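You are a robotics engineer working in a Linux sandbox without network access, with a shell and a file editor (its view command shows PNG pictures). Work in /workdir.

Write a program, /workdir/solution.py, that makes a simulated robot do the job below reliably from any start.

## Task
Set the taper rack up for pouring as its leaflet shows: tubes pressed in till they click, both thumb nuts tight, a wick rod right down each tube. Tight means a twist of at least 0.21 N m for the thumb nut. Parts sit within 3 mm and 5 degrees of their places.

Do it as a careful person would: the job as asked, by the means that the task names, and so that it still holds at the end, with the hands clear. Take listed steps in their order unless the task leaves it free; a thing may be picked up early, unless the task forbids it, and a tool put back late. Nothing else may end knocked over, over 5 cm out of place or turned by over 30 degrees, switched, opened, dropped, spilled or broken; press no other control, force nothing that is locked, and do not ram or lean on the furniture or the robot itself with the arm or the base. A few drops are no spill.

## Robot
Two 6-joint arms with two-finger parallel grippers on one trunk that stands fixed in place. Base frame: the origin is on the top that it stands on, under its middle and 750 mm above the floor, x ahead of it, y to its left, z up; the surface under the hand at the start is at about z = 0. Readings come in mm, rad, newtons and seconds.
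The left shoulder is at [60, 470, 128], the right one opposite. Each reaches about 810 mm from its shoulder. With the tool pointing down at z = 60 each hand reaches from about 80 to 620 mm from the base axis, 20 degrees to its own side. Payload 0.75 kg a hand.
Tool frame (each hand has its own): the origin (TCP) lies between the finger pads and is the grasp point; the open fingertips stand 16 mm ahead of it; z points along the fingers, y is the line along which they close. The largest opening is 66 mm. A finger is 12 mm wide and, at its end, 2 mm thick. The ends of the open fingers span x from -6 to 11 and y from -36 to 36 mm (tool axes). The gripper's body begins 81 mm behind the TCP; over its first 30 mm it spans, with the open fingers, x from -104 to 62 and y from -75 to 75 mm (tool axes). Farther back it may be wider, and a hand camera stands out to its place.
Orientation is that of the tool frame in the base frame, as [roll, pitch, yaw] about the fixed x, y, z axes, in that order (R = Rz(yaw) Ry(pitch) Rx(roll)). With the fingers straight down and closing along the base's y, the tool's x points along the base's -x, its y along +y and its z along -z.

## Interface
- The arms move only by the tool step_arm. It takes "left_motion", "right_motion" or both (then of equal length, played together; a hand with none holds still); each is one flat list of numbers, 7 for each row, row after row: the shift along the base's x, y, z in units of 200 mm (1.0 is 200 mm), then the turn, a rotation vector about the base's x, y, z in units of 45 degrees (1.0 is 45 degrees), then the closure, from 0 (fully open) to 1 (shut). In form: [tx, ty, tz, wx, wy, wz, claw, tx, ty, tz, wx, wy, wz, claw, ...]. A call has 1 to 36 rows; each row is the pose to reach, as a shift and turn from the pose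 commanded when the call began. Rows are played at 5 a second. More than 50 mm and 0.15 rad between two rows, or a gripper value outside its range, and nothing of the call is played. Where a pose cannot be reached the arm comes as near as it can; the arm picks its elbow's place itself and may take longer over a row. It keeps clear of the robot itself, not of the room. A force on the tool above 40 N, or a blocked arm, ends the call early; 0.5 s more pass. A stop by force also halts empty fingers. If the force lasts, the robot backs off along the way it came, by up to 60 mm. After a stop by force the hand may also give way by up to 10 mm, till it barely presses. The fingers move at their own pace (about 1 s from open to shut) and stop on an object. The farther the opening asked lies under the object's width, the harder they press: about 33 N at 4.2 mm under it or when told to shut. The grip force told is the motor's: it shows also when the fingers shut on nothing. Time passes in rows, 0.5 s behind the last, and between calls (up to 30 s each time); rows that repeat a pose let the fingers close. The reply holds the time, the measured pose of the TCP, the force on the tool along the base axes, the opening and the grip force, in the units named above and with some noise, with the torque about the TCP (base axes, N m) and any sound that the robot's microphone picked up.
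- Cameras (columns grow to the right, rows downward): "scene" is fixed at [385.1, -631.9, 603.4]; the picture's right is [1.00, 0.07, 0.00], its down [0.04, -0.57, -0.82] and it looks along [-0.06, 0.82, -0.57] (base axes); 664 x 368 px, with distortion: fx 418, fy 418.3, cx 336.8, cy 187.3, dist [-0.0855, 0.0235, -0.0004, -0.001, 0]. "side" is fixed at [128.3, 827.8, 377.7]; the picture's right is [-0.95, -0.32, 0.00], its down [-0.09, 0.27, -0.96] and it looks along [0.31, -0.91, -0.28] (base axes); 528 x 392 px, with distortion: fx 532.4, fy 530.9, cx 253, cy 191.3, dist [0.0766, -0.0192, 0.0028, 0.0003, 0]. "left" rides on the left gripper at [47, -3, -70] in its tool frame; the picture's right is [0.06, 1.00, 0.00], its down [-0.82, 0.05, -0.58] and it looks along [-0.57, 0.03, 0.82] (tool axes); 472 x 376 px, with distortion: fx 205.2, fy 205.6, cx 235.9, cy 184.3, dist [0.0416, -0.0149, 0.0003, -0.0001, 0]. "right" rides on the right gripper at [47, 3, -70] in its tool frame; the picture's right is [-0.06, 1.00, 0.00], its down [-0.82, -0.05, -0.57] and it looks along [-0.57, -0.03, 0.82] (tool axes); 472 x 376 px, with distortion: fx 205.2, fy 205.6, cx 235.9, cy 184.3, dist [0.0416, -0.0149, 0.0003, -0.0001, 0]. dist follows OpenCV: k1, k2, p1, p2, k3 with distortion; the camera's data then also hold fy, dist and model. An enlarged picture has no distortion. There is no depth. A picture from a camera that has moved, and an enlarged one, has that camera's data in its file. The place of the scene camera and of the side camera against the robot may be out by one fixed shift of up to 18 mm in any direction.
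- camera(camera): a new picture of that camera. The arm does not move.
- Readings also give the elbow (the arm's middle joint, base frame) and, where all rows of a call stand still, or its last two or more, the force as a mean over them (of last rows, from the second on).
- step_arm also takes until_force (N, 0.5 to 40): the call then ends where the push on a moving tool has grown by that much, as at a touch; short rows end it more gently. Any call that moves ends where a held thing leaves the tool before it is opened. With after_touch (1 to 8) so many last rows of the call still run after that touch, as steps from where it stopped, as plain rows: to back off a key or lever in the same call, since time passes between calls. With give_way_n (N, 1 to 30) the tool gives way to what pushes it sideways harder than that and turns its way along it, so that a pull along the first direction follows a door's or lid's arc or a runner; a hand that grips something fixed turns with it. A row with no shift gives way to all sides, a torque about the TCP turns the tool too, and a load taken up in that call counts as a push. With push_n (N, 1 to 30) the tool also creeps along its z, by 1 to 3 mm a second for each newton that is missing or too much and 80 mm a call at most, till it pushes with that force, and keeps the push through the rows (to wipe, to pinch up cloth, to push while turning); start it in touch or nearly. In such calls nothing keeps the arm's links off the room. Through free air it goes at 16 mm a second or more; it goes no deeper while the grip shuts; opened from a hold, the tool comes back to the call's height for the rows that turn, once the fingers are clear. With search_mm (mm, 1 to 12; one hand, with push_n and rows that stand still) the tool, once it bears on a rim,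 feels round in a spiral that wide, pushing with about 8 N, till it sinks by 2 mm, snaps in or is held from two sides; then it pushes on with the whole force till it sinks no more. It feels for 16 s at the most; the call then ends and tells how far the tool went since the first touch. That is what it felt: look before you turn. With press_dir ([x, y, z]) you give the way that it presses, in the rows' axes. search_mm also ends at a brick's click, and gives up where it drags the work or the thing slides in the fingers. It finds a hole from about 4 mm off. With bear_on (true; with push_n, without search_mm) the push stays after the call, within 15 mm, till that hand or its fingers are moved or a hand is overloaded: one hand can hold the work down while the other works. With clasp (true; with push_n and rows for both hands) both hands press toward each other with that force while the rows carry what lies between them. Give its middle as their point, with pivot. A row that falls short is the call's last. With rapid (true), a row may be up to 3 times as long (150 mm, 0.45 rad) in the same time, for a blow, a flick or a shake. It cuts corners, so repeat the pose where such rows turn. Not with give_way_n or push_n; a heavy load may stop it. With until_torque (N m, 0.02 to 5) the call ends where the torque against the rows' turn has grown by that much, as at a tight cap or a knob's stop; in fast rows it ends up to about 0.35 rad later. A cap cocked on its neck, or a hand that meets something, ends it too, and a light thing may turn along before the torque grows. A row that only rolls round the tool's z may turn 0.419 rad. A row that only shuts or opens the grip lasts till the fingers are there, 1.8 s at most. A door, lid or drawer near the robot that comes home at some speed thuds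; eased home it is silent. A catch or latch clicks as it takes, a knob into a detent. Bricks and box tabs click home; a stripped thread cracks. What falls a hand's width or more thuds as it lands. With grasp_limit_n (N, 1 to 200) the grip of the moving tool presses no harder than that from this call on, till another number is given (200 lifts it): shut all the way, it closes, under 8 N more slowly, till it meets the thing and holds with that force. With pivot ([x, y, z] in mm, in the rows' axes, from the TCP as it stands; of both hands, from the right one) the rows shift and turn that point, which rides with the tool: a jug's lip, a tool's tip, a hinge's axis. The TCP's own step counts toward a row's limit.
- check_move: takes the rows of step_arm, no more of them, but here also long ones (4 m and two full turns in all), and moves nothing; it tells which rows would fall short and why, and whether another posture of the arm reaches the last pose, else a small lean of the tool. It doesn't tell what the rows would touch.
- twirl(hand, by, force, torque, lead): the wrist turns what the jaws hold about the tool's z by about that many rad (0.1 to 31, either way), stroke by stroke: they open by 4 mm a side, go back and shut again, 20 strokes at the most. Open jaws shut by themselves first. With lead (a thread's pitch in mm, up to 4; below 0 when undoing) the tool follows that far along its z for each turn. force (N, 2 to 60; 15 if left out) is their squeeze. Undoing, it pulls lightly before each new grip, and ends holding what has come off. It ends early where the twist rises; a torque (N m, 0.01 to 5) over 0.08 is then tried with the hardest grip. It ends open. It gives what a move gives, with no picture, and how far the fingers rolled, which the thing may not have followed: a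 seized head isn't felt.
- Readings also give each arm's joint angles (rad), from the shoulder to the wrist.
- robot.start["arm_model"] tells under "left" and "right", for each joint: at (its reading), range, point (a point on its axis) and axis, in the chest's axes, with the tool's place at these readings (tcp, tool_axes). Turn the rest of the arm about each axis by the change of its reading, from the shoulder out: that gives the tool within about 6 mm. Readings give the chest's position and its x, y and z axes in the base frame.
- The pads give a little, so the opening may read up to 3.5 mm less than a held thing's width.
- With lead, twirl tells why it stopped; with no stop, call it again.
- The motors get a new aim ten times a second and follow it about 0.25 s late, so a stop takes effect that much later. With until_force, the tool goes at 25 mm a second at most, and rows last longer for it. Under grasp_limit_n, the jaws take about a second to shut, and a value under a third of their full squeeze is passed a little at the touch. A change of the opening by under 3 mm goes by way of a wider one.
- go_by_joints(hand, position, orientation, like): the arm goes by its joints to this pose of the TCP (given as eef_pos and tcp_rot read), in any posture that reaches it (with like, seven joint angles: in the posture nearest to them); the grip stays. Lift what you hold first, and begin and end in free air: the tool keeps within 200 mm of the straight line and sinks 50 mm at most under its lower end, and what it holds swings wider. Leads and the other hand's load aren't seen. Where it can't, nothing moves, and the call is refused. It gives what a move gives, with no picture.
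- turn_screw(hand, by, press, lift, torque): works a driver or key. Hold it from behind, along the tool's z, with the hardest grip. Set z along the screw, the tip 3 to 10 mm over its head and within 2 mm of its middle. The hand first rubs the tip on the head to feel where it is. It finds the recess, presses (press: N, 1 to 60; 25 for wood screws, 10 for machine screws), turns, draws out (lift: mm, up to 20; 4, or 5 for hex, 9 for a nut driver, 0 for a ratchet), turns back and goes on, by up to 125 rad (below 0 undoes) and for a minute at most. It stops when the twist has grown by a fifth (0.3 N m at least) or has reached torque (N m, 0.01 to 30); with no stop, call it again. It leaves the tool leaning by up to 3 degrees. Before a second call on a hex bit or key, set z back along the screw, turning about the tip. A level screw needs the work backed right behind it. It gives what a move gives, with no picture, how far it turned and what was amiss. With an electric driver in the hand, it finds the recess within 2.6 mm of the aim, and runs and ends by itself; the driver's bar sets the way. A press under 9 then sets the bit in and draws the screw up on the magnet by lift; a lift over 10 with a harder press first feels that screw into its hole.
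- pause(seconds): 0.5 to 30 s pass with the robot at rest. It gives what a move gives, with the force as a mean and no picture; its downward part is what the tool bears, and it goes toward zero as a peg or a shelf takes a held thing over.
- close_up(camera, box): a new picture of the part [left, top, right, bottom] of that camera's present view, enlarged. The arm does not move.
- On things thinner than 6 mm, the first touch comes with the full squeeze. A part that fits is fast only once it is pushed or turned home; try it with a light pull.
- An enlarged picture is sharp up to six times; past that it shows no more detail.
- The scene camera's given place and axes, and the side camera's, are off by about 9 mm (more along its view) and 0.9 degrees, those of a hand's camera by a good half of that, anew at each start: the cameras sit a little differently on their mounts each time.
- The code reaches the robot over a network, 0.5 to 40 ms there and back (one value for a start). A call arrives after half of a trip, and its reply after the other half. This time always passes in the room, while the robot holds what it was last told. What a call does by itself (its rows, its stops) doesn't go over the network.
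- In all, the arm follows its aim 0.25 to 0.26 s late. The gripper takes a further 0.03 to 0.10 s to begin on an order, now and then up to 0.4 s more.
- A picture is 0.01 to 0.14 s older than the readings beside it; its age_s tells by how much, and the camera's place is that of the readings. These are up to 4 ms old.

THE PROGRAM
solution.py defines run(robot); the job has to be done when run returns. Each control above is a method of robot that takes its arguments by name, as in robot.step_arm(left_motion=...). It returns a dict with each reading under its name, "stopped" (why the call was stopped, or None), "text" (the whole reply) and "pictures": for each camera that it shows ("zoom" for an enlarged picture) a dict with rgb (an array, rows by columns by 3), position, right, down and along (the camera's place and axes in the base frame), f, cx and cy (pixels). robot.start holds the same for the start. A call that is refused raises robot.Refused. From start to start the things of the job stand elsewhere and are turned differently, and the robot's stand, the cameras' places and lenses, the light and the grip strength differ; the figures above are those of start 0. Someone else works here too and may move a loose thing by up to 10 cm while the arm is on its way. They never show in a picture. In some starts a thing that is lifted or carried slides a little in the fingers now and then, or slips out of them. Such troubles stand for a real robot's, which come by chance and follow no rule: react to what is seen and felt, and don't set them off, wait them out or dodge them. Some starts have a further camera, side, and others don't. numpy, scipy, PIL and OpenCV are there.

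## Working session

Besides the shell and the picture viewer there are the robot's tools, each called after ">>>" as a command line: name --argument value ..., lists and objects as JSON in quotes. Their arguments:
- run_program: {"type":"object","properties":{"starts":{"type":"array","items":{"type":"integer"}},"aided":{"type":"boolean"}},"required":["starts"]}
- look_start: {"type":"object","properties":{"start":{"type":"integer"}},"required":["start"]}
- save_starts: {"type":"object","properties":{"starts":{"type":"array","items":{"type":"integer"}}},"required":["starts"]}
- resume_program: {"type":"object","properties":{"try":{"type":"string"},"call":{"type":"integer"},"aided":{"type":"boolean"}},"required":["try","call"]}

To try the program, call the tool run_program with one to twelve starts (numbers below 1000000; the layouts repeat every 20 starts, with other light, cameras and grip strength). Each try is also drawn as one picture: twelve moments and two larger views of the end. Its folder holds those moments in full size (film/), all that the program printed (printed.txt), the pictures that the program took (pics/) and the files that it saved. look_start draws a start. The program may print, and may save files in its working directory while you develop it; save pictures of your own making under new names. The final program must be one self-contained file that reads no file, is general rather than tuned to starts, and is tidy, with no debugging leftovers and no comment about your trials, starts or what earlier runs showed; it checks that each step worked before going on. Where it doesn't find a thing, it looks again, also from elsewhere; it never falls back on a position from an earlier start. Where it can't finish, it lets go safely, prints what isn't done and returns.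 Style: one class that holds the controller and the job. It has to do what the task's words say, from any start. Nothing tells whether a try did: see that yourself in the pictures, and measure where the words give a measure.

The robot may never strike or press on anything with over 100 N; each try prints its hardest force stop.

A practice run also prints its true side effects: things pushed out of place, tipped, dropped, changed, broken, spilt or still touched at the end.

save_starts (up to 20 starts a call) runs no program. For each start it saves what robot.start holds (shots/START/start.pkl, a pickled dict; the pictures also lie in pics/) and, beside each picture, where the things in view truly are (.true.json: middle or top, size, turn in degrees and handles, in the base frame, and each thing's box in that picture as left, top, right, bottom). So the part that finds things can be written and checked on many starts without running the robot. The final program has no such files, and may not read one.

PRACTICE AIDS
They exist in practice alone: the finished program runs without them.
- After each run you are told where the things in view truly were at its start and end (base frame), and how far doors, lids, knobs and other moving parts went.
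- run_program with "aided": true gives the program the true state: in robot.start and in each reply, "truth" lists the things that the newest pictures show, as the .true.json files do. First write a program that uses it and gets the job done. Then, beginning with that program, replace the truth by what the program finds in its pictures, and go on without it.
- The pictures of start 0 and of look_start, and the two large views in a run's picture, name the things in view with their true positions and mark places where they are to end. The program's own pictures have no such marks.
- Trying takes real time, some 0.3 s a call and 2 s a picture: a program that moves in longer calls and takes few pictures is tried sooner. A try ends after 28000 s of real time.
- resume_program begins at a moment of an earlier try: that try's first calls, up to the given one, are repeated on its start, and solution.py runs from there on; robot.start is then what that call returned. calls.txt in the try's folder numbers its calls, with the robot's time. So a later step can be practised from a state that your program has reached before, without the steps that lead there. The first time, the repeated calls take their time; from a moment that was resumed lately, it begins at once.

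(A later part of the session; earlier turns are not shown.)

```bash
cd /workdir && cat src/1geo.py src/2vis.py
```

```text
"""Sets up the taper rack: tubes, pouring trough, thumb nuts and wick rods, by hand camera and touch."""
import itertools
from types import SimpleNamespace

import cv2
import numpy as np
from scipy.spatial.transform import Rotation

UP = np.array([0.0, 0.0, 1.0])
DEG = np.pi / 180


# Rigid poses are 4 x 4 matrices in mm; a twist is a rotation vector followed by a shift.

def turn(vector):
    return cv2.Rodrigues(np.array(vector, float))[0]


def turn_of(matrix):
    return Rotation.from_matrix(matrix).as_rotvec()


def pose(place=(0, 0, 0), axes=np.eye(3)):
    out = np.eye(4)
    out[:3, :3], out[:3, 3] = axes, place
    return out


def pose_of(place, axes):
    """A pose from a place and three rounded axis directions."""
    return pose(place, turn(turn_of(np.array(axes, float).T)))


def flat(x, y, yaw=0.0, z=0.0):
    return pose((x, y, z), turn(UP * yaw))


def along(place, axis):
    """A pose whose z is this direction."""
    return pose(place, turn(UP * heading(axis)) @ turn([0, np.arccos(np.clip(axis[2], -1, 1)), 0]))


def inv(a):
    return pose(-a[:3, :3].T @ a[:3, 3], a[:3, :3].T)


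def carry(a, points):
    return np.asarray(points, float) @ a[:3, :3].T + a[:3, 3]


def twisted(twist):
    return pose(twist[3:], turn(twist[:3]))


def twist_of(a):
    return np.r_[turn_of(a[:3, :3]), a[:3, 3]]


def apart(a, b):
    """The turn and shift, in base axes, that bring pose a to pose b."""
    return np.r_[turn_of(b[:3, :3] @ a[:3, :3].T), b[:3, 3] - a[:3, 3]]


def nudged(a, twist):
    return pose(a[:3, 3] + twist[3:], turn(twist[:3]) @ a[:3, :3])


def raised(a, height):
    return pose(UP * height) @ a


def adjoint(a):
    out = np.kron(np.eye(2), a[:3, :3])
    out[3:, :3] = np.cross(a[:3, 3], a[:3, :3].T).T
    return out


def spread(angles, shifts):
    """Covariance of a twist from standard deviations in degrees and mm."""
    return np.diag(np.r_[np.ones(3) * angles * DEG, np.ones(3) * shifts] ** 2)


def about(point, cov):
    """The covariance of a pose, from that of the same pose taken at one of its points."""
    return adjoint(pose(point)) @ cov @ adjoint(pose(point)).T


def unit(v):
    return v / (np.linalg.norm(v, axis=-1, keepdims=True) + 1e-12)


def wrap(angle, period=2 * np.pi):
    return (angle + period / 2) % period - period / 2


def heading(v):
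    return np.arctan2(v[1], v[0])


def tool_axes(azimuth, tilt=0.0):
    """Fingers down, leaning by tilt toward the azimuth, closing along a level line."""
    return turn(UP * azimuth) @ turn([0, -tilt, 0]) @ np.diag([-1.0, 1.0, -1.0])


def lean_of(held):
    """The tilt of the tool at which a part that lies like this in the fingers is upright."""
    return np.arctan2(-held[0, 2], -held[2, 2])


# The arm: its joints, and how the true joint angles differ from the read ones.

JOINTS, SHOULDER, ELBOW, WRIST, ROLL = [0, 1, 3, 4, 5, 6], 1, 2, 4, 5
FLAW_SPREAD = np.array([0.4, 1.2, 2.0, 2.5, 2.5, 1.5, 0.7, 2.0, 1.5, 1.5]) * DEG


def arm_of(start, hand):
    model, chest = start['arm_model'][hand], pose_of(start['chest position'], start['chest axes'])
    points = carry(chest, model['point'])[JOINTS]
    return SimpleNamespace(hand=hand, rest=np.array(model['at'])[JOINTS], limits=np.array(model['range'])[JOINTS],
                           points=points, shoulder=points[1], tool=chest @ pose_of(model['tcp'], model['tool_axes']),
                           axes=unit(np.array(model['axis'])[JOINTS] @ chest[:3, :3].T))


def forward(arm, angles):
    """The tool's pose and, in columns, the turn and shift that each joint gives it."""
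    link, axes, points = np.eye(4), [], []
    for point, axis, change in zip(arm.points, arm.axes, angles - arm.rest):
        axes.append(link[:3, :3] @ axis)
        points.append(carry(link, point))
        swing = turn(axis * change)
        link = link @ pose(point - swing @ point, swing)
    tool = link @ arm.tool
    return tool, np.c_[axes, np.cross(axes, tool[:3, 3] - points)].T


def flaw_effects(jacobian):
    """Joint errors per flaw: an offset for each joint, and a sag under the arm's weight for four."""
    return np.c_[np.eye(6), np.diag(jacobian[5] / 500)[:, 1:5]]


def dead_band(jacobian):
    """How far friction leaves each joint behind its command; the shoulder's grows with the arm's overhang."""
    return np.array([2.2, 0.032 * abs(jacobian[5, 1]), 6.5, 3.3, 3.5, 1.0]) * 1e-3


def solve(arm, goal, angles):
    """Joint angles for a tool pose, and by how much they miss it."""
    scale = np.array([200, 200, 200, 1, 1, 1])
    for _ in range(40):
        tool, jacobian = forward(arm, angles)
        miss, jacobian = apart(tool, goal) * scale, jacobian * scale[:, None]
        step = np.linalg.solve(jacobian.T @ jacobian + 50 * np.eye(6), jacobian.T @ miss)
        if np.abs(step).max() < 2e-5:
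            break
        angles = np.clip(angles + step * min(1, 0.4 / np.abs(step).max()), *(arm.limits + (0.1, -0.1)).T)
    return angles, np.abs(miss).max()


def stretch(arm, goal):
    """Distance from the shoulder to the wrist for a tool pose."""
    return np.linalg.norm(goal[:3, 3] - 200 * goal[:3, 2] - arm.shoulder)


def bearing(arm, point):
    return heading(point - arm.shoulder)


def reach(arm, points):
    """Level distance from the shoulder to each point."""
    return np.linalg.norm(np.asarray(points)[..., :2] - arm.shoulder[:2], axis=-1)


def leaned(arm, goal, point=(0, 0, 0), most=585):
    """The pose, leaning toward the shoulder about a point of the tool as far as the arm's length requires."""
    pivot = pose(carry(goal, point))
    axis = turn(UP * bearing(arm, pivot[:3, 3])) @ (0, -1, 0)
    for angle in np.arange(0, 60) * DEG:
        there = pivot @ pose(axes=turn(axis * angle)) @ inv(pivot) @ goal
        if stretch(arm, there) < most:
            break
    return there


def posture(arm, goal):
    """Elbow-up joint angles for a tool pose, and by how much they miss it."""
    toward, sense = bearing(arm, goal[:3, 3] - 200 * goal[:3, 2]), np.sign(arm.axes[0, 2])
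    roll = wrap(heading(goal[:3, 1]) - np.pi / 2 - toward)
    return solve(arm, goal, np.array([toward * sense, 0.2, 1.4, 0, 1.4, -roll * sense]))


# A shape is a list of edges that show in pictures and a list of solids that hide edges.

def line(a, b, step=6.0):
    a, b = np.array(a, float), np.array(b, float)
    count = max(2, int(np.linalg.norm(b - a) / step))
    return 'fixed', a + np.outer((np.arange(count) + 0.5) / count, b - a), np.tile(unit(b - a), (count, 1))


def ring(x, y, z, radius, count=24):
    angle = np.arange(count) * 2 * np.pi / count
    cos, sin = np.cos(angle), np.sin(angle)
    return 'fixed', np.c_[x + radius * cos, y + radius * sin, z + 0 * cos], np.c_[-sin, cos, 0 * cos]


def flanks(x, y, low, high, radius, step=5.0):
    count = max(2, int((high - low) / step))
    return 'flanks', np.array([x, y]), radius, low + (high - low) * (np.arange(count) + 0.5) / count


def frame(half_x, half_y, z, step=6.0):
    corners = [(half_x, half_y, z), (-half_x, half_y, z), (-half_x, -half_y, z), (half_x, -half_y, z)]
    return [line(corners[i - 1], corners[i], step) for i in range(4)]


def slab(half_x, half_y, low, high, step=6.0):
    uprights = [line((i * half_x, j * half_y, low), (i * half_x, j * half_y, high), step)
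                for i in (-1, 1) for j in (-1, 1)]
    return frame(half_x, half_y, low, step) + frame(half_x, half_y, high, step) + uprights


def box(low, high):
    return 'box', np.array(low, float), np.array(high, float)


def drum(x, y, low, high, radius):
    return 'drum', np.array([x, y, low], float), np.array([radius, radius, high], float)


def edge_points(edges, eye):
    """Points and tangents of the edges as they lie for a camera at eye, and the edge of each."""
    points, tangents = [], []
    for edge in edges:
        if edge[0] == 'fixed':
            points.append(edge[1])
            tangents.append(edge[2])
            continue
        _, middle, radius, heights = edge
        toward = eye[:2] - middle
        half = np.arccos(min(1.0, radius / (np.linalg.norm(toward) + 1e-9)))
        angle = np.repeat(heading(toward) + np.array([half, -half]), len(heights))
        points.append(np.c_[middle + radius * np.c_[np.cos(angle), np.sin(angle)], np.tile(heights, 2)])
        tangents.append(np.outer(np.repeat([1, -1], len(heights)), UP))
    return np.vstack(points), np.vstack(tangents), np.repeat(np.arange(len(points)), [len(p) for p in points])


def hidden(points, eye, solids, grow=-0.4):
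    """Which points lie behind one of the solids, seen from eye."""
    ray, out = eye - points, np.zeros(len(points), bool)
    with np.errstate(all='ignore'):
        for kind, low, high in solids:
            one, two = (low - grow - points) / ray, (high + grow - points) / ray
            enter, leave = np.minimum(one, two), np.maximum(one, two)
            if kind == 'drum':
                off, run = points[:, :2] - low[:2], ray[:, :2]
                a, b = (run * run).sum(1), (off * run).sum(1)
                root = np.sqrt(b * b - a * ((off * off).sum(1) - (high[0] + grow) ** 2))
                enter[:, :2], leave[:, :2] = ((-b - root) / a)[:, None], ((root - b) / a)[:, None]
            enter, leave = enter.max(1), leave.min(1)
            out |= (enter < leave) & (leave > 0) & (enter < 1)
    return out


# A shot is one picture with its lens data and the mask of the fingers.

def pixels(shot, points):
    depth = np.maximum(points[..., 2], 1.0)
    x, y = points[..., 0] / depth, points[..., 1] / depth
    if 'dist' in shot:
        k1, k2, p1, p2 = (float(k) for k in shot['dist'][:4])
        square = np.minimum(x * x + y * y, 2.5)
        gain = 1 + square * (k1 + square * k2)
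        x, y = (x * gain + 2 * p1 * x * y + p2 * (square + 2 * x * x),
                y * gain + 2 * p2 * x * y + p1 * (square + 2 * y * y))
    return np.stack([shot['f'] * x + shot['cx'], shot.get('fy', shot['f']) * y + shot['cy']], -1)


def in_view(shot, points, margin=4):
    spots = pixels(shot, points)
    height, width = shot['mask'].shape
    inside = (points[:, 2] > 10) & (spots > margin).all(1) & (spots < (width - 1 - margin, height - 1 - margin)).all(1)
    inside[inside] = ~shot['mask'][spots[inside, 1].astype(int), spots[inside, 0].astype(int)]
    return inside


def normals_of(shot, points, tangents):
    return unit(pixels(shot, points + 0.1 * tangents) - pixels(shot, points))[:, ::-1] * (1, -1)


def visible_edges(shape, seen, blockers=()):
    """Edge points, tangents and edge numbers of a shape at pose seen (camera axes) that nothing hides."""
    eye = inv(seen)[:3, 3]
    points, tangents, number = edge_points(shape[0], eye)
    keep = ~hidden(points, eye, shape[1])
    for solids, where, grow in blockers:
        keep &= ~hidden(carry(inv(where) @ seen, points), inv(where)[:3, 3], solids, grow)
    return points[keep], tangents[keep], number[keep]


def nearest_edges(shot, spots, normals, span):
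    """Offset along each normal to the likeliest picture edge, and that edge's contrast."""
    steps = np.arange(-np.ceil(span) - 1, np.ceil(span) + 1.1, 0.5)
    along = normals[:, ::-1] * (1, -1)
    profile = 0
    for side in (-1.2, 0, 1.2):
        at = ((spots + side * along)[:, None] + steps[None, :, None] * normals[:, None]).astype(np.float32)
        profile = profile + cv2.remap(shot['image'], at, None, cv2.INTER_CUBIC, borderMode=cv2.BORDER_REPLICATE) / 3
    slope = np.linalg.norm(profile[:, 2:] - profile[:, :-2], axis=2)
    contrast = slope[:, 1:-1] / (profile[:, 2:-2].mean(2) + 40)
    steps = steps[2:-2]
    peak = (slope[:, 1:-1] >= slope[:, 2:]) & (slope[:, 1:-1] > slope[:, :-2])
    best = (peak * contrast / (contrast + 0.1) * np.exp(-(steps / span) ** 2)).argmax(1)
    row = np.arange(len(spots))
    a, b, c = (slope[row, best + k] for k in range(3))
    offset = steps[best] + np.clip(0.25 * (a - c) / np.minimum(a - 2 * b + c, -1e-6), -0.5, 0.5)
    return offset, (contrast * peak)[row, best]


def edge_field(shot, blur):
    """Strength of sharp picture edges in eight directions, blurred, with a border of zeros."""
    if 'field' not in shot:
        image = cv2.GaussianBlur(np.log(shot['image'] + 20), (0, 0), 0.7)
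        dx, dy = cv2.Sobel(image, -1, 1, 0) / 8, cv2.Sobel(image, -1, 0, 1) / 8
        xx, xy, yy = (dx * dx).sum(2), (dx * dy).sum(2), (dy * dy).sum(2)
        across = [np.sqrt(np.abs(xx * np.cos(a) ** 2 + xy * np.sin(2 * a) + yy * np.sin(a) ** 2), dtype=np.float32)
                  for a in np.arange(8) * np.pi / 8]
        layers = np.maximum(np.stack([across[k] - across[k - 4] for k in range(8)], -1), 0)
        layers = np.maximum(layers - cv2.GaussianBlur(layers, (0, 0), 2), 0)
        shot['field'] = {0: layers / (layers + 0.015) * ~shot['mask'][..., None]}
    if blur not in shot['field']:
        soft = cv2.GaussianBlur(shot['field'][0], (0, 0), blur) * np.sqrt(blur)
        shot['field'][blur] = np.pad(soft, ((1, 1), (1, 1), (0, 0)))
    return shot['field'][blur]


def search(shape, seen, cov, shot, blockers, rng, count=1500):
    """Annealed particle search round the expected pose; returns a few good, distinct poses."""
    points, tangents, _ = visible_edges(shape, seen, blockers)
    keep = carry(seen, points)[:, 2] > 20
    keep[keep] = (np.abs(pixels(shot, carry(seen, points[keep])) - (shot['cx'], shot['cy'])) < 320).all(1)
    if keep.sum() < 10:
        return [seen]
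    keep = rng.permutation(np.nonzero(keep)[0])[:160]
    points, tangents = points[keep], tangents[keep]
    normals = normals_of(shot, carry(seen, points), tangents @ seen[:3, :3].T)
    layer = np.round(heading(normals.T) * 8 / np.pi).astype(int) % 8
    root, last = np.linalg.cholesky(cov), np.array(shot['mask'].shape[::-1]) + 1

    def merit(draws, blur):
        twists = draws @ root.T
        axes = (seen[:3, :3] @ Rotation.from_rotvec(twists[:, :3]).as_matrix()).astype(np.float32)
        moved = points.astype(np.float32) @ axes.transpose(0, 2, 1)
        moved += carry(seen, twists[:, 3:]).astype(np.float32)[:, None]
        at = np.clip((pixels(shot, moved) + 1.5).astype(int), 0, last)
        return edge_field(shot, blur)[at[..., 1], at[..., 0], layer].mean(1) - 0.002 * (draws ** 2).sum(1)

    draws = rng.normal(size=(3 * count, 6))
    for blur in (5, 5, 3, 3, 2, 2, 1, 1):
        elite = draws[np.argsort(-merit(draws, blur))[:count // 15]]
        one, two, three = (elite[rng.integers(len(elite), size=count)] for _ in range(3))
        draws = np.vstack([elite, one + rng.uniform(0, 0.6, (count, 1)) * (two - three)
                           + rng.normal(size=(count, 6)) * 0.01 * blur])
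    found = []
    for draw in draws[np.argsort(-merit(draws, 1))[:count // 10]]:
        there = seen @ twisted(root @ draw)
        spots = pixels(shot, carry(there, points))
        if len(found) < 4 and all(np.linalg.norm(spots - other, axis=1).mean() > 2 for _, other in found):
            found.append((there, spots))
    return [there for there, _ in found]


def refine(shape, seen, prior, cov, shots, blockers=(), spans=(4, 2.5, 1.5, 1.5)):
    """Fits a shape's edges to the shots. Returns its pose, the share of edges found and their information."""
    stiffness, share, information = np.linalg.inv(cov), 0.0, np.zeros((6, 6))
    for span in spans:
        points, tangents, _ = visible_edges(shape, seen, blockers)
        matches, total = [], 0
        for shot in shots:
            keep = np.nonzero(in_view(shot, carry(seen, points)))[0]
            if len(keep) == 0:
                continue
            there, slack = carry(seen, points[keep]), np.sqrt(shot['zoom'])
            spots, normals = pixels(shot, there), normals_of(shot, there, tangents[keep] @ seen[:3, :3].T)
            offset, contrast = nearest_edges(shot, spots, normals, span * slack)
            good = contrast > 0.02
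            total += len(keep)
            matches.append((shot, points[keep][good], (spots + offset[:, None] * normals)[good],
                            normals[good] / slack, contrast[good] / (contrast[good] + 0.04)))
        if sum(len(match[1]) for match in matches) < 12:
            return seen, 0.0, np.zeros((6, 6))
        for _ in range(3):
            rows, misses = [], []
            for shot, own, goal, normals, _ in matches:
                there = carry(seen, own)
                spots = pixels(shot, there)
                slope = np.stack([((pixels(shot, there + 0.01 * axis) - spots) * normals).sum(1) * 100
                                  for axis in seen[:3, :3].T], 1)
                rows.append(np.c_[np.cross(own, slope), slope])
                misses.append(((goal - spots) * normals).sum(1))
            rows, misses = np.vstack(rows), np.concatenate(misses)
            weight = np.concatenate([match[4] for match in matches]) / (1 + (misses / (0.45 * span)) ** 2) ** 2
            information = (rows.T * weight) @ rows
            pull = (rows.T * weight) @ misses - stiffness @ twist_of(inv(prior) @ seen)
            seen = seen @ twisted(np.linalg.solve(information + stiffness, pull))
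        share = np.exp(-(misses / 0.8) ** 2).sum() / total
    return seen, share, information
```

```bash
cd /workdir && diff old/src14/7more.py src/7more.py; diff old/src14/5job.py src/5job.py; cat v9.py; cat x_tw.py; cat lib.py; ls runs | tail -20
```

```text
274,276d273
<     def over_stud(self, arm, x, z):
<         return carry(inv(self.on_rack(x, z)) @ self.tool(arm), self.tip(arm))[2]
< 
288c285
<         height = self.over_stud(arm, x, STUD_TOP)
---
>         height = carry(inv(self.on_rack(x, STUD_TOP)) @ self.tool(arm), self.tip(arm))[2]
299c296,307
<     def resume_nut(self, arm, x):
---
>     def centre_on_stud(self, arm, x, aside=0.0):
>         """Brings the open fingers round a stud, their tips close over the trough and the stud that far along
>         the tool's x from the wrist's axis."""
>         axes, tip = tool_axes(heading(-self.tool(arm)[:3, 0])), self.tip(arm)
>         goal = pose(self.on_rack(x, PLATE_TOP + 19.5)[:3, 3] - aside * axes[:, 0], axes)
>         miss = carry(self.tool(arm), tip) - carry(goal, tip)
>         if miss[2] > 20:
>             self.travel(arm, leaned(arm, raised(goal, 30), tip, 605), 10)
>         if np.linalg.norm(miss[:2]) > 1.3 or abs(miss[2]) > 2.5:
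>             self.settle(arm, goal, tip, 0.6)
> 
>     def resume_nut(self, arm, x, aside=0.0):
301,302c309,310
<         azimuth = self.face_stud(arm, x)
<         where = self.check_seat(arm, NUT, x, PLATE_TOP + 4, spread((2, 2, 0.01), (1, 1, 5)))
---
>         self.face_stud(arm, x)
>         where = self.check_seat(arm, NUT, x, PLATE_TOP + 3, spread((2, 2, 0.01), (1, 1, 5)))
307,311c315,317
<         bottom = max(PLATE_TOP, carry(inv(self.rack.pose), where[:3, 3])[2])
<         goal, arm.claw = pose(self.on_rack(x, bottom + 20.5)[:3, 3], tool_axes(azimuth)), 1 - 42 / 66
<         self.travel(arm, leaned(arm, raised(goal, 25), self.tip(arm), 605), 10)
<         self.settle(arm, goal, self.tip(arm), 0.6)
<         return bottom
---
>         arm.claw = 1 - 44 / 66
>         self.centre_on_stud(arm, x, aside)
>         return max(PLATE_TOP, carry(inv(self.rack.pose), where[:3, 3])[2])
317,323c323,324
<     def new_grip(self, arm, x, bottom, force):
<         """Opens, winds the wrist back, follows the nut down and grips it with that force."""
<         self.jaws(arm, 42)
<         self.roll(arm, self.wrist_room(arm, -1))
<         self.step(arm, [np.r_[np.zeros(5), -np.clip(self.over_stud(arm, x, bottom + 4.5), -1.0, 2.2)]])
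<         self.jaws(arm, 0, grasp_limit_n=force)
<         if not 23 < self.sense(arm, 'finger_gap') < 31:
---
>     def check_nut_grip(self, arm):
>         if not 24 < self.sense(arm, 'finger_gap') < 31:
326,333c327,334
<     def tighten(self, arm, x):
<         """Short strokes with the full grip; tells whether the nut has borne a twist over the one asked for.
<         A weak grip slips before the first marks are reached, but each stroke takes the nut a little further."""
<         for mark in TWIST_MARKS:
<             self.new_grip(arm, x, PLATE_TOP, 200)
<             if self.roll(arm, 0.8, 0.21, until_torque=mark)['stopped']:
<                 return True
<         return False
---
>     def stroke(self, arm, angle, force, **options):
>         """Grips a nut with that force and turns it on; tells whether a twist has stopped the turn."""
>         self.jaws(arm, 0, grasp_limit_n=force)
>         self.check_nut_grip(arm)
>         stopped = self.roll(arm, angle, **options)['stopped']
>         self.check_nut_grip(arm)
>         self.jaws(arm, 44)
>         return bool(stopped)
336,341c337,339
<         """Spins a nut down with a light grip, stroke by stroke, and tightens it."""
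<         self.jaws(arm, 0, grasp_limit_n=10)
<         tries = 0
<         while tries < 3:
<             angle, near = self.wrist_room(arm, 1), bottom < PLATE_TOP + 2
<             stopped = self.roll(arm, angle, **({'until_torque': 0.1} if near else {}))['stopped']
---
>         """Spins a nut down with a light grip, stroke by stroke, till it meets the trough."""
>         angle = min(2.0, self.wrist_room(arm, 1))
>         while not self.stroke(arm, angle, 10, **({'until_torque': 0.1} if bottom < PLATE_TOP + 2 else {})):
343,347c341,356
<             if stopped or bottom < PLATE_TOP - 1.5:
<                 if self.tighten(arm, x):
<                     return self.release(arm, 44)
<                 tries += 1
<             self.new_grip(arm, x, max(bottom - 0.5, PLATE_TOP), 10)
---
>             if bottom < PLATE_TOP - 3:
>                 raise RuntimeError('the nut does not come down on the trough')
>             self.roll(arm, self.wrist_room(arm, -1))
>             self.centre_on_stud(arm, x)
>             angle = self.wrist_room(arm, 1)
>         self.lift(arm, 45)
> 
>     def tighten(self, arm, x):
>         """Short strokes with the full grip and the nut in the middle of the pads, till it has borne a twist over the
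>         one asked for. A weak grip slips before the first marks are reached, but takes the nut a little further."""
>         for mark in TWIST_MARKS:
>             self.resume_nut(arm, x, PAD_MIDDLE)
>             tight = self.stroke(arm, 0.8, 200, until_torque=mark)
>             self.lift(arm, 45)
>             if tight:
>                 return
358a368
>         self.tighten(arm, x)
4c4,5
< TWIST_MARKS = (0.34, 0.32, 0.3, 0.28, 0.26, 0.25, 0.24, 0.23)  # N m beyond the wrist's friction; 0.21 counts as tight
---
> TWIST_MARKS = (0.4, 0.36, 0.32, 0.3, 0.28, 0.26, 0.24, 0.23)  # N m beyond the wrist's friction; 0.21 counts as tight
> PAD_MIDDLE = 2.5  # along the tool's x
from lib import *
import os
A={}
for run in glob.glob('runs/0[23]*'):
    if not os.path.exists(run+'/log.pkl'):continue
    for l in pickle.load(open(run+'/log.pkl','rb')):
        for h in('left','right'):
            m=l['kw'].get(h+'_motion')
            if m is None:continue
            m=np.reshape(m,(-1,7))
            if np.abs(m[:,:3]).max()==0 and abs(m[0,5])>.2 and not l['r']['stopped']:
                A.setdefault((int(np.sign(m[0,5])),l['r'][h+'_finger_gap']>35,len(m)>10),[]).append(l['r'][h+'_moment'][2])
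for k,v in A.items():print(k,len(v),np.mean(v).round(3),np.std(v).round(3))
stud=([flanks(0,0,-11,-2,3.9,1.5),ring(0,0,0,2.9,24)],[drum(0,0,-12,-1.5,3.9)])
ims=[]
for run in sys.argv[1:]:
    L,P=load(run);F=pickle.load(open(f'runs/{run}/fits.pkl','rb'));P={p['n']:p for p in P}
    for f,g in zip(F,F[1:]):
        if f['who']=='locate' and len(f['shape'][0])>50 and len(g['shape'][0])==9 and g['who']=='check_load':
            sh=[shot_of(P[n]) for n in f['ns']]
            x=min(POSTS,key=lambda x:np.linalg.norm(carry(f['seen'],(x,0,118))));e=f['seen']@pose((x,0,118))
            seen,share,_=ofit(stud,e,spread((.3,.3,.01),(1,1,.2)),sh[::-1],f['blockers'])
            print(run,f['ns'],sh[0]['hand'],x,'%.2f'%share,(inv(e)@seen)[:3,3]);ims.append(draw(sh[1],[(stud,seen,()),(stud,e,())]))
    os.system(f'grep "^seat nut\|^seat trough\|sink (14" runs/{run}/out.txt | cut -c1-70| uniq | head -8')
pickle.dump(ims,open('ims.pkl','wb'))
def experiment(s):
    s.survey();s.swing_rack();s.persist(s.set_trough)
    def tighten(arm,x):
        h=arm.hand
        def show(tag,r=None):
            r=r or s.reading
            p=np.array(r[h+'_eef_pos'])
            t=[(t['yaw'],t['centre'][2]) for t in r.get('truth',[]) if t['name']=='thumb nut' and np.linalg.norm(np.array(t['centre'])-p)<40]
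            k=[t['yaw'] for t in r.get('truth',[]) if t['name']=='rack base']
            print('  >',tag,'roll %.1f'%np.degrees(r[h+'_joint angles'][6]),'Mz',r[h+'_moment'][2],'gap',r[h+'_finger_gap'],'grip',r[h+'_gripper_force'],'z',p[2],t,k,(r.get('stopped') or '')[:60],r.get('heard') or '')
        def roll(tag,angles,**k):
            show(tag,s.play(arm,[np.r_[arm.aim[:,2]*a,0,0,0] for a in angles],**k))
        def stroke(tag,angles,**k):
            s.centre_on_stud(arm,x,PAD_MIDDLE);s.jaws(arm,0,grasp_limit_n=200);a=s.angles(arm)[5]
            try:roll(tag,angles,**k)
            except RuntimeError as e:print('refused',e)
            s.jaws(arm,44);Job.roll(s,arm,-abs(s.angles(arm)[5]-a))
        s.resume_nut(arm,x,PAD_MIDDLE)
        stroke('slow',[.2,.4,.6,.8])
        if h=='left':
            for i in range(3):stroke('fast',[.41,.82])
            for i in range(3):stroke('fast3',[.41,.82,1.23])
            stroke('rapid',[.44,.88],rapid=True)
            for i in range(2):stroke('rapid1',[.8,.8],rapid=True)
        else:
            for m in(.5,.46,.42,.38,.34,.3):stroke('fastT %.2f'%m,[.41,.82,1.23],until_torque=m)
        s.centre_on_stud(arm,x,PAD_MIDDLE);s.jaws(arm,0)
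        for i in range(3):roll('undo',[-.2,-.4,-.6]) if i==0 else roll('undo',[-.1,-.2,-.2,-.2])
        for i in range(9):roll('redo',[.05,.1,.1,.1,.1])
        s.jaws(arm,44);s.centre_on_stud(arm,x,PAD_MIDDLE)
        r=s.call('twirl',hand=h,by=2.0,force=40,torque=.4);print(r['text'][:400].replace('\n',' '));show('twirl',s.call('camera',camera='scene')|{k:v for k,v in r.items() if k!='truth'})
        arm.aim=s.read(arm)[:3,:3]
        s.release(arm,44)
    s.tighten=tighten
    s.persist(s.set_nut,3);s.persist(s.set_nut,3)
import pickle,time,glob,sys,json
exec(compile(''.join(open(_f).read() for _f in sorted(glob.glob('/workdir/src/[1-7]*.py'))),'src','exec'))
from mont import mont
np.set_printoptions(precision=2,suppress=True,linewidth=200)
def gam(p,g=.7):return np.ascontiguousarray((255*(p['rgb'][:,:,::-1]/255.)**g).astype('u1'))
def rd(r,h):return pose(r[h+'_eef_pos'],Rotation.from_euler('xyz',r[h+'_tcp_rot']).as_matrix())
def load(run):return pickle.load(open(f'/workdir/runs/{run}/log.pkl','rb')),pickle.load(open(f'/workdir/runs/{run}/pics.pkl','rb'))
def load(run):
    P=pickle.load(open(f'/workdir/runs/{run}/pics.pkl','rb'))
    for p in P:
        if p['rgb'].ndim<3:p['rgb']=cv2.imdecode(p['rgb'],1)
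    return pickle.load(open(f'/workdir/runs/{run}/log.pkl','rb')),P
def shot_of(p):
    s=dict(p,image=p['rgb'].astype('f4'),zoom=p['f']/205.2);s['mask']=finger_mask(s,p['mount'],p['r'][p['hand']+'_finger_gap']);return s
def draw(p,items,s=2):
    im=cv2.resize(gam(p,.65),None,fx=s,fy=s,interpolation=cv2.INTER_CUBIC)
    for (shape,seen,bl),col in zip(items,[(0,255,0),(255,0,255),(255,255,0),(0,0,255),(0,255,255)]*9):
        X=carry(seen,visible_edges(shape,seen,bl)[0]);X=X[in_view(p,X)]
        for u in pixels(p,X):cv2.circle(im,(int(round((u[0]+.5)*s-.5)),int(round((u[1]+.5)*s-.5))),1,col,-1)
    cv2.putText(im,str(p['n']),(5,25),0,.9,(0,255,255),2);return im
def show(run,ns,cols=3,w=620,out='pics/m.png'):
    L,P=load(run);F=pickle.load(open(f'/workdir/runs/{run}/fits.pkl','rb'))
    return [draw(shot_of(p),[(f['shape'],f['seen'],f['blockers']) for f in F if p['n'] in f['ns']]) if 'mount' in p else gam(p) for p in P if p['n'] in ns]
def ofit(shape,e,cov,shots,bl=()):
    rng=np.random.default_rng(0)
    st=[e]+search(shape,e,cov,shots[0],bl,rng);b=max((refine(shape,x,e,cov,shots[:1],bl) for x in st),key=lambda f:f[1])
    return refine(shape,b[0],e,cov,shots,bl)
def tune(mk,x0,cases,steps=(.5,.25,.1)):
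    x=np.array(x0,float);sc=lambda x:np.mean([refine(mk(*x),st,e,c,sh,bl)[1] for st,e,c,sh,bl in cases]);b=sc(x);print('start',b)
    for d in steps:
        for _ in range(4):
            imp=0
            for i in range(len(x)):
                for sg in(1,-1):
                    y=x.copy();y[i]+=sg*d;v=sc(y)
                    if v>b+1e-4:x,b,imp=y,v,1
            if not imp:break
    print(x,b);return x
def trace(run,a,b,h):
    for l in pickle.load(open(f'/workdir/runs/{run}/log.pkl','rb')):
        r=l['r'];m=l['kw'].get(h+'_motion')
        if a<=l['n']<=b and m:print(l['n'],len(m)//7,np.array(m[-7:-4])*200,'%.2f'%m[-1],r[h+'_eef_pos'],r[h+'_ft_force'],r[h+'_finger_gap'],r[h+'_joint angles'],r.get('heard') or '',r.get('stopped') or '',[k for k in r if not k.startswith(('left_','right_','chest','text','stopped','clock','heard','left j','right j'))])
023_start5
023_start8
024_start5
024_start8
025_start14
025_start18
025_start19
025_start46
025_start50
025_start52
026_start52
027_start18
027_start52
028_start0
028_start52
029_start18
029_start52
030_start18
030_start2
030_start52
```

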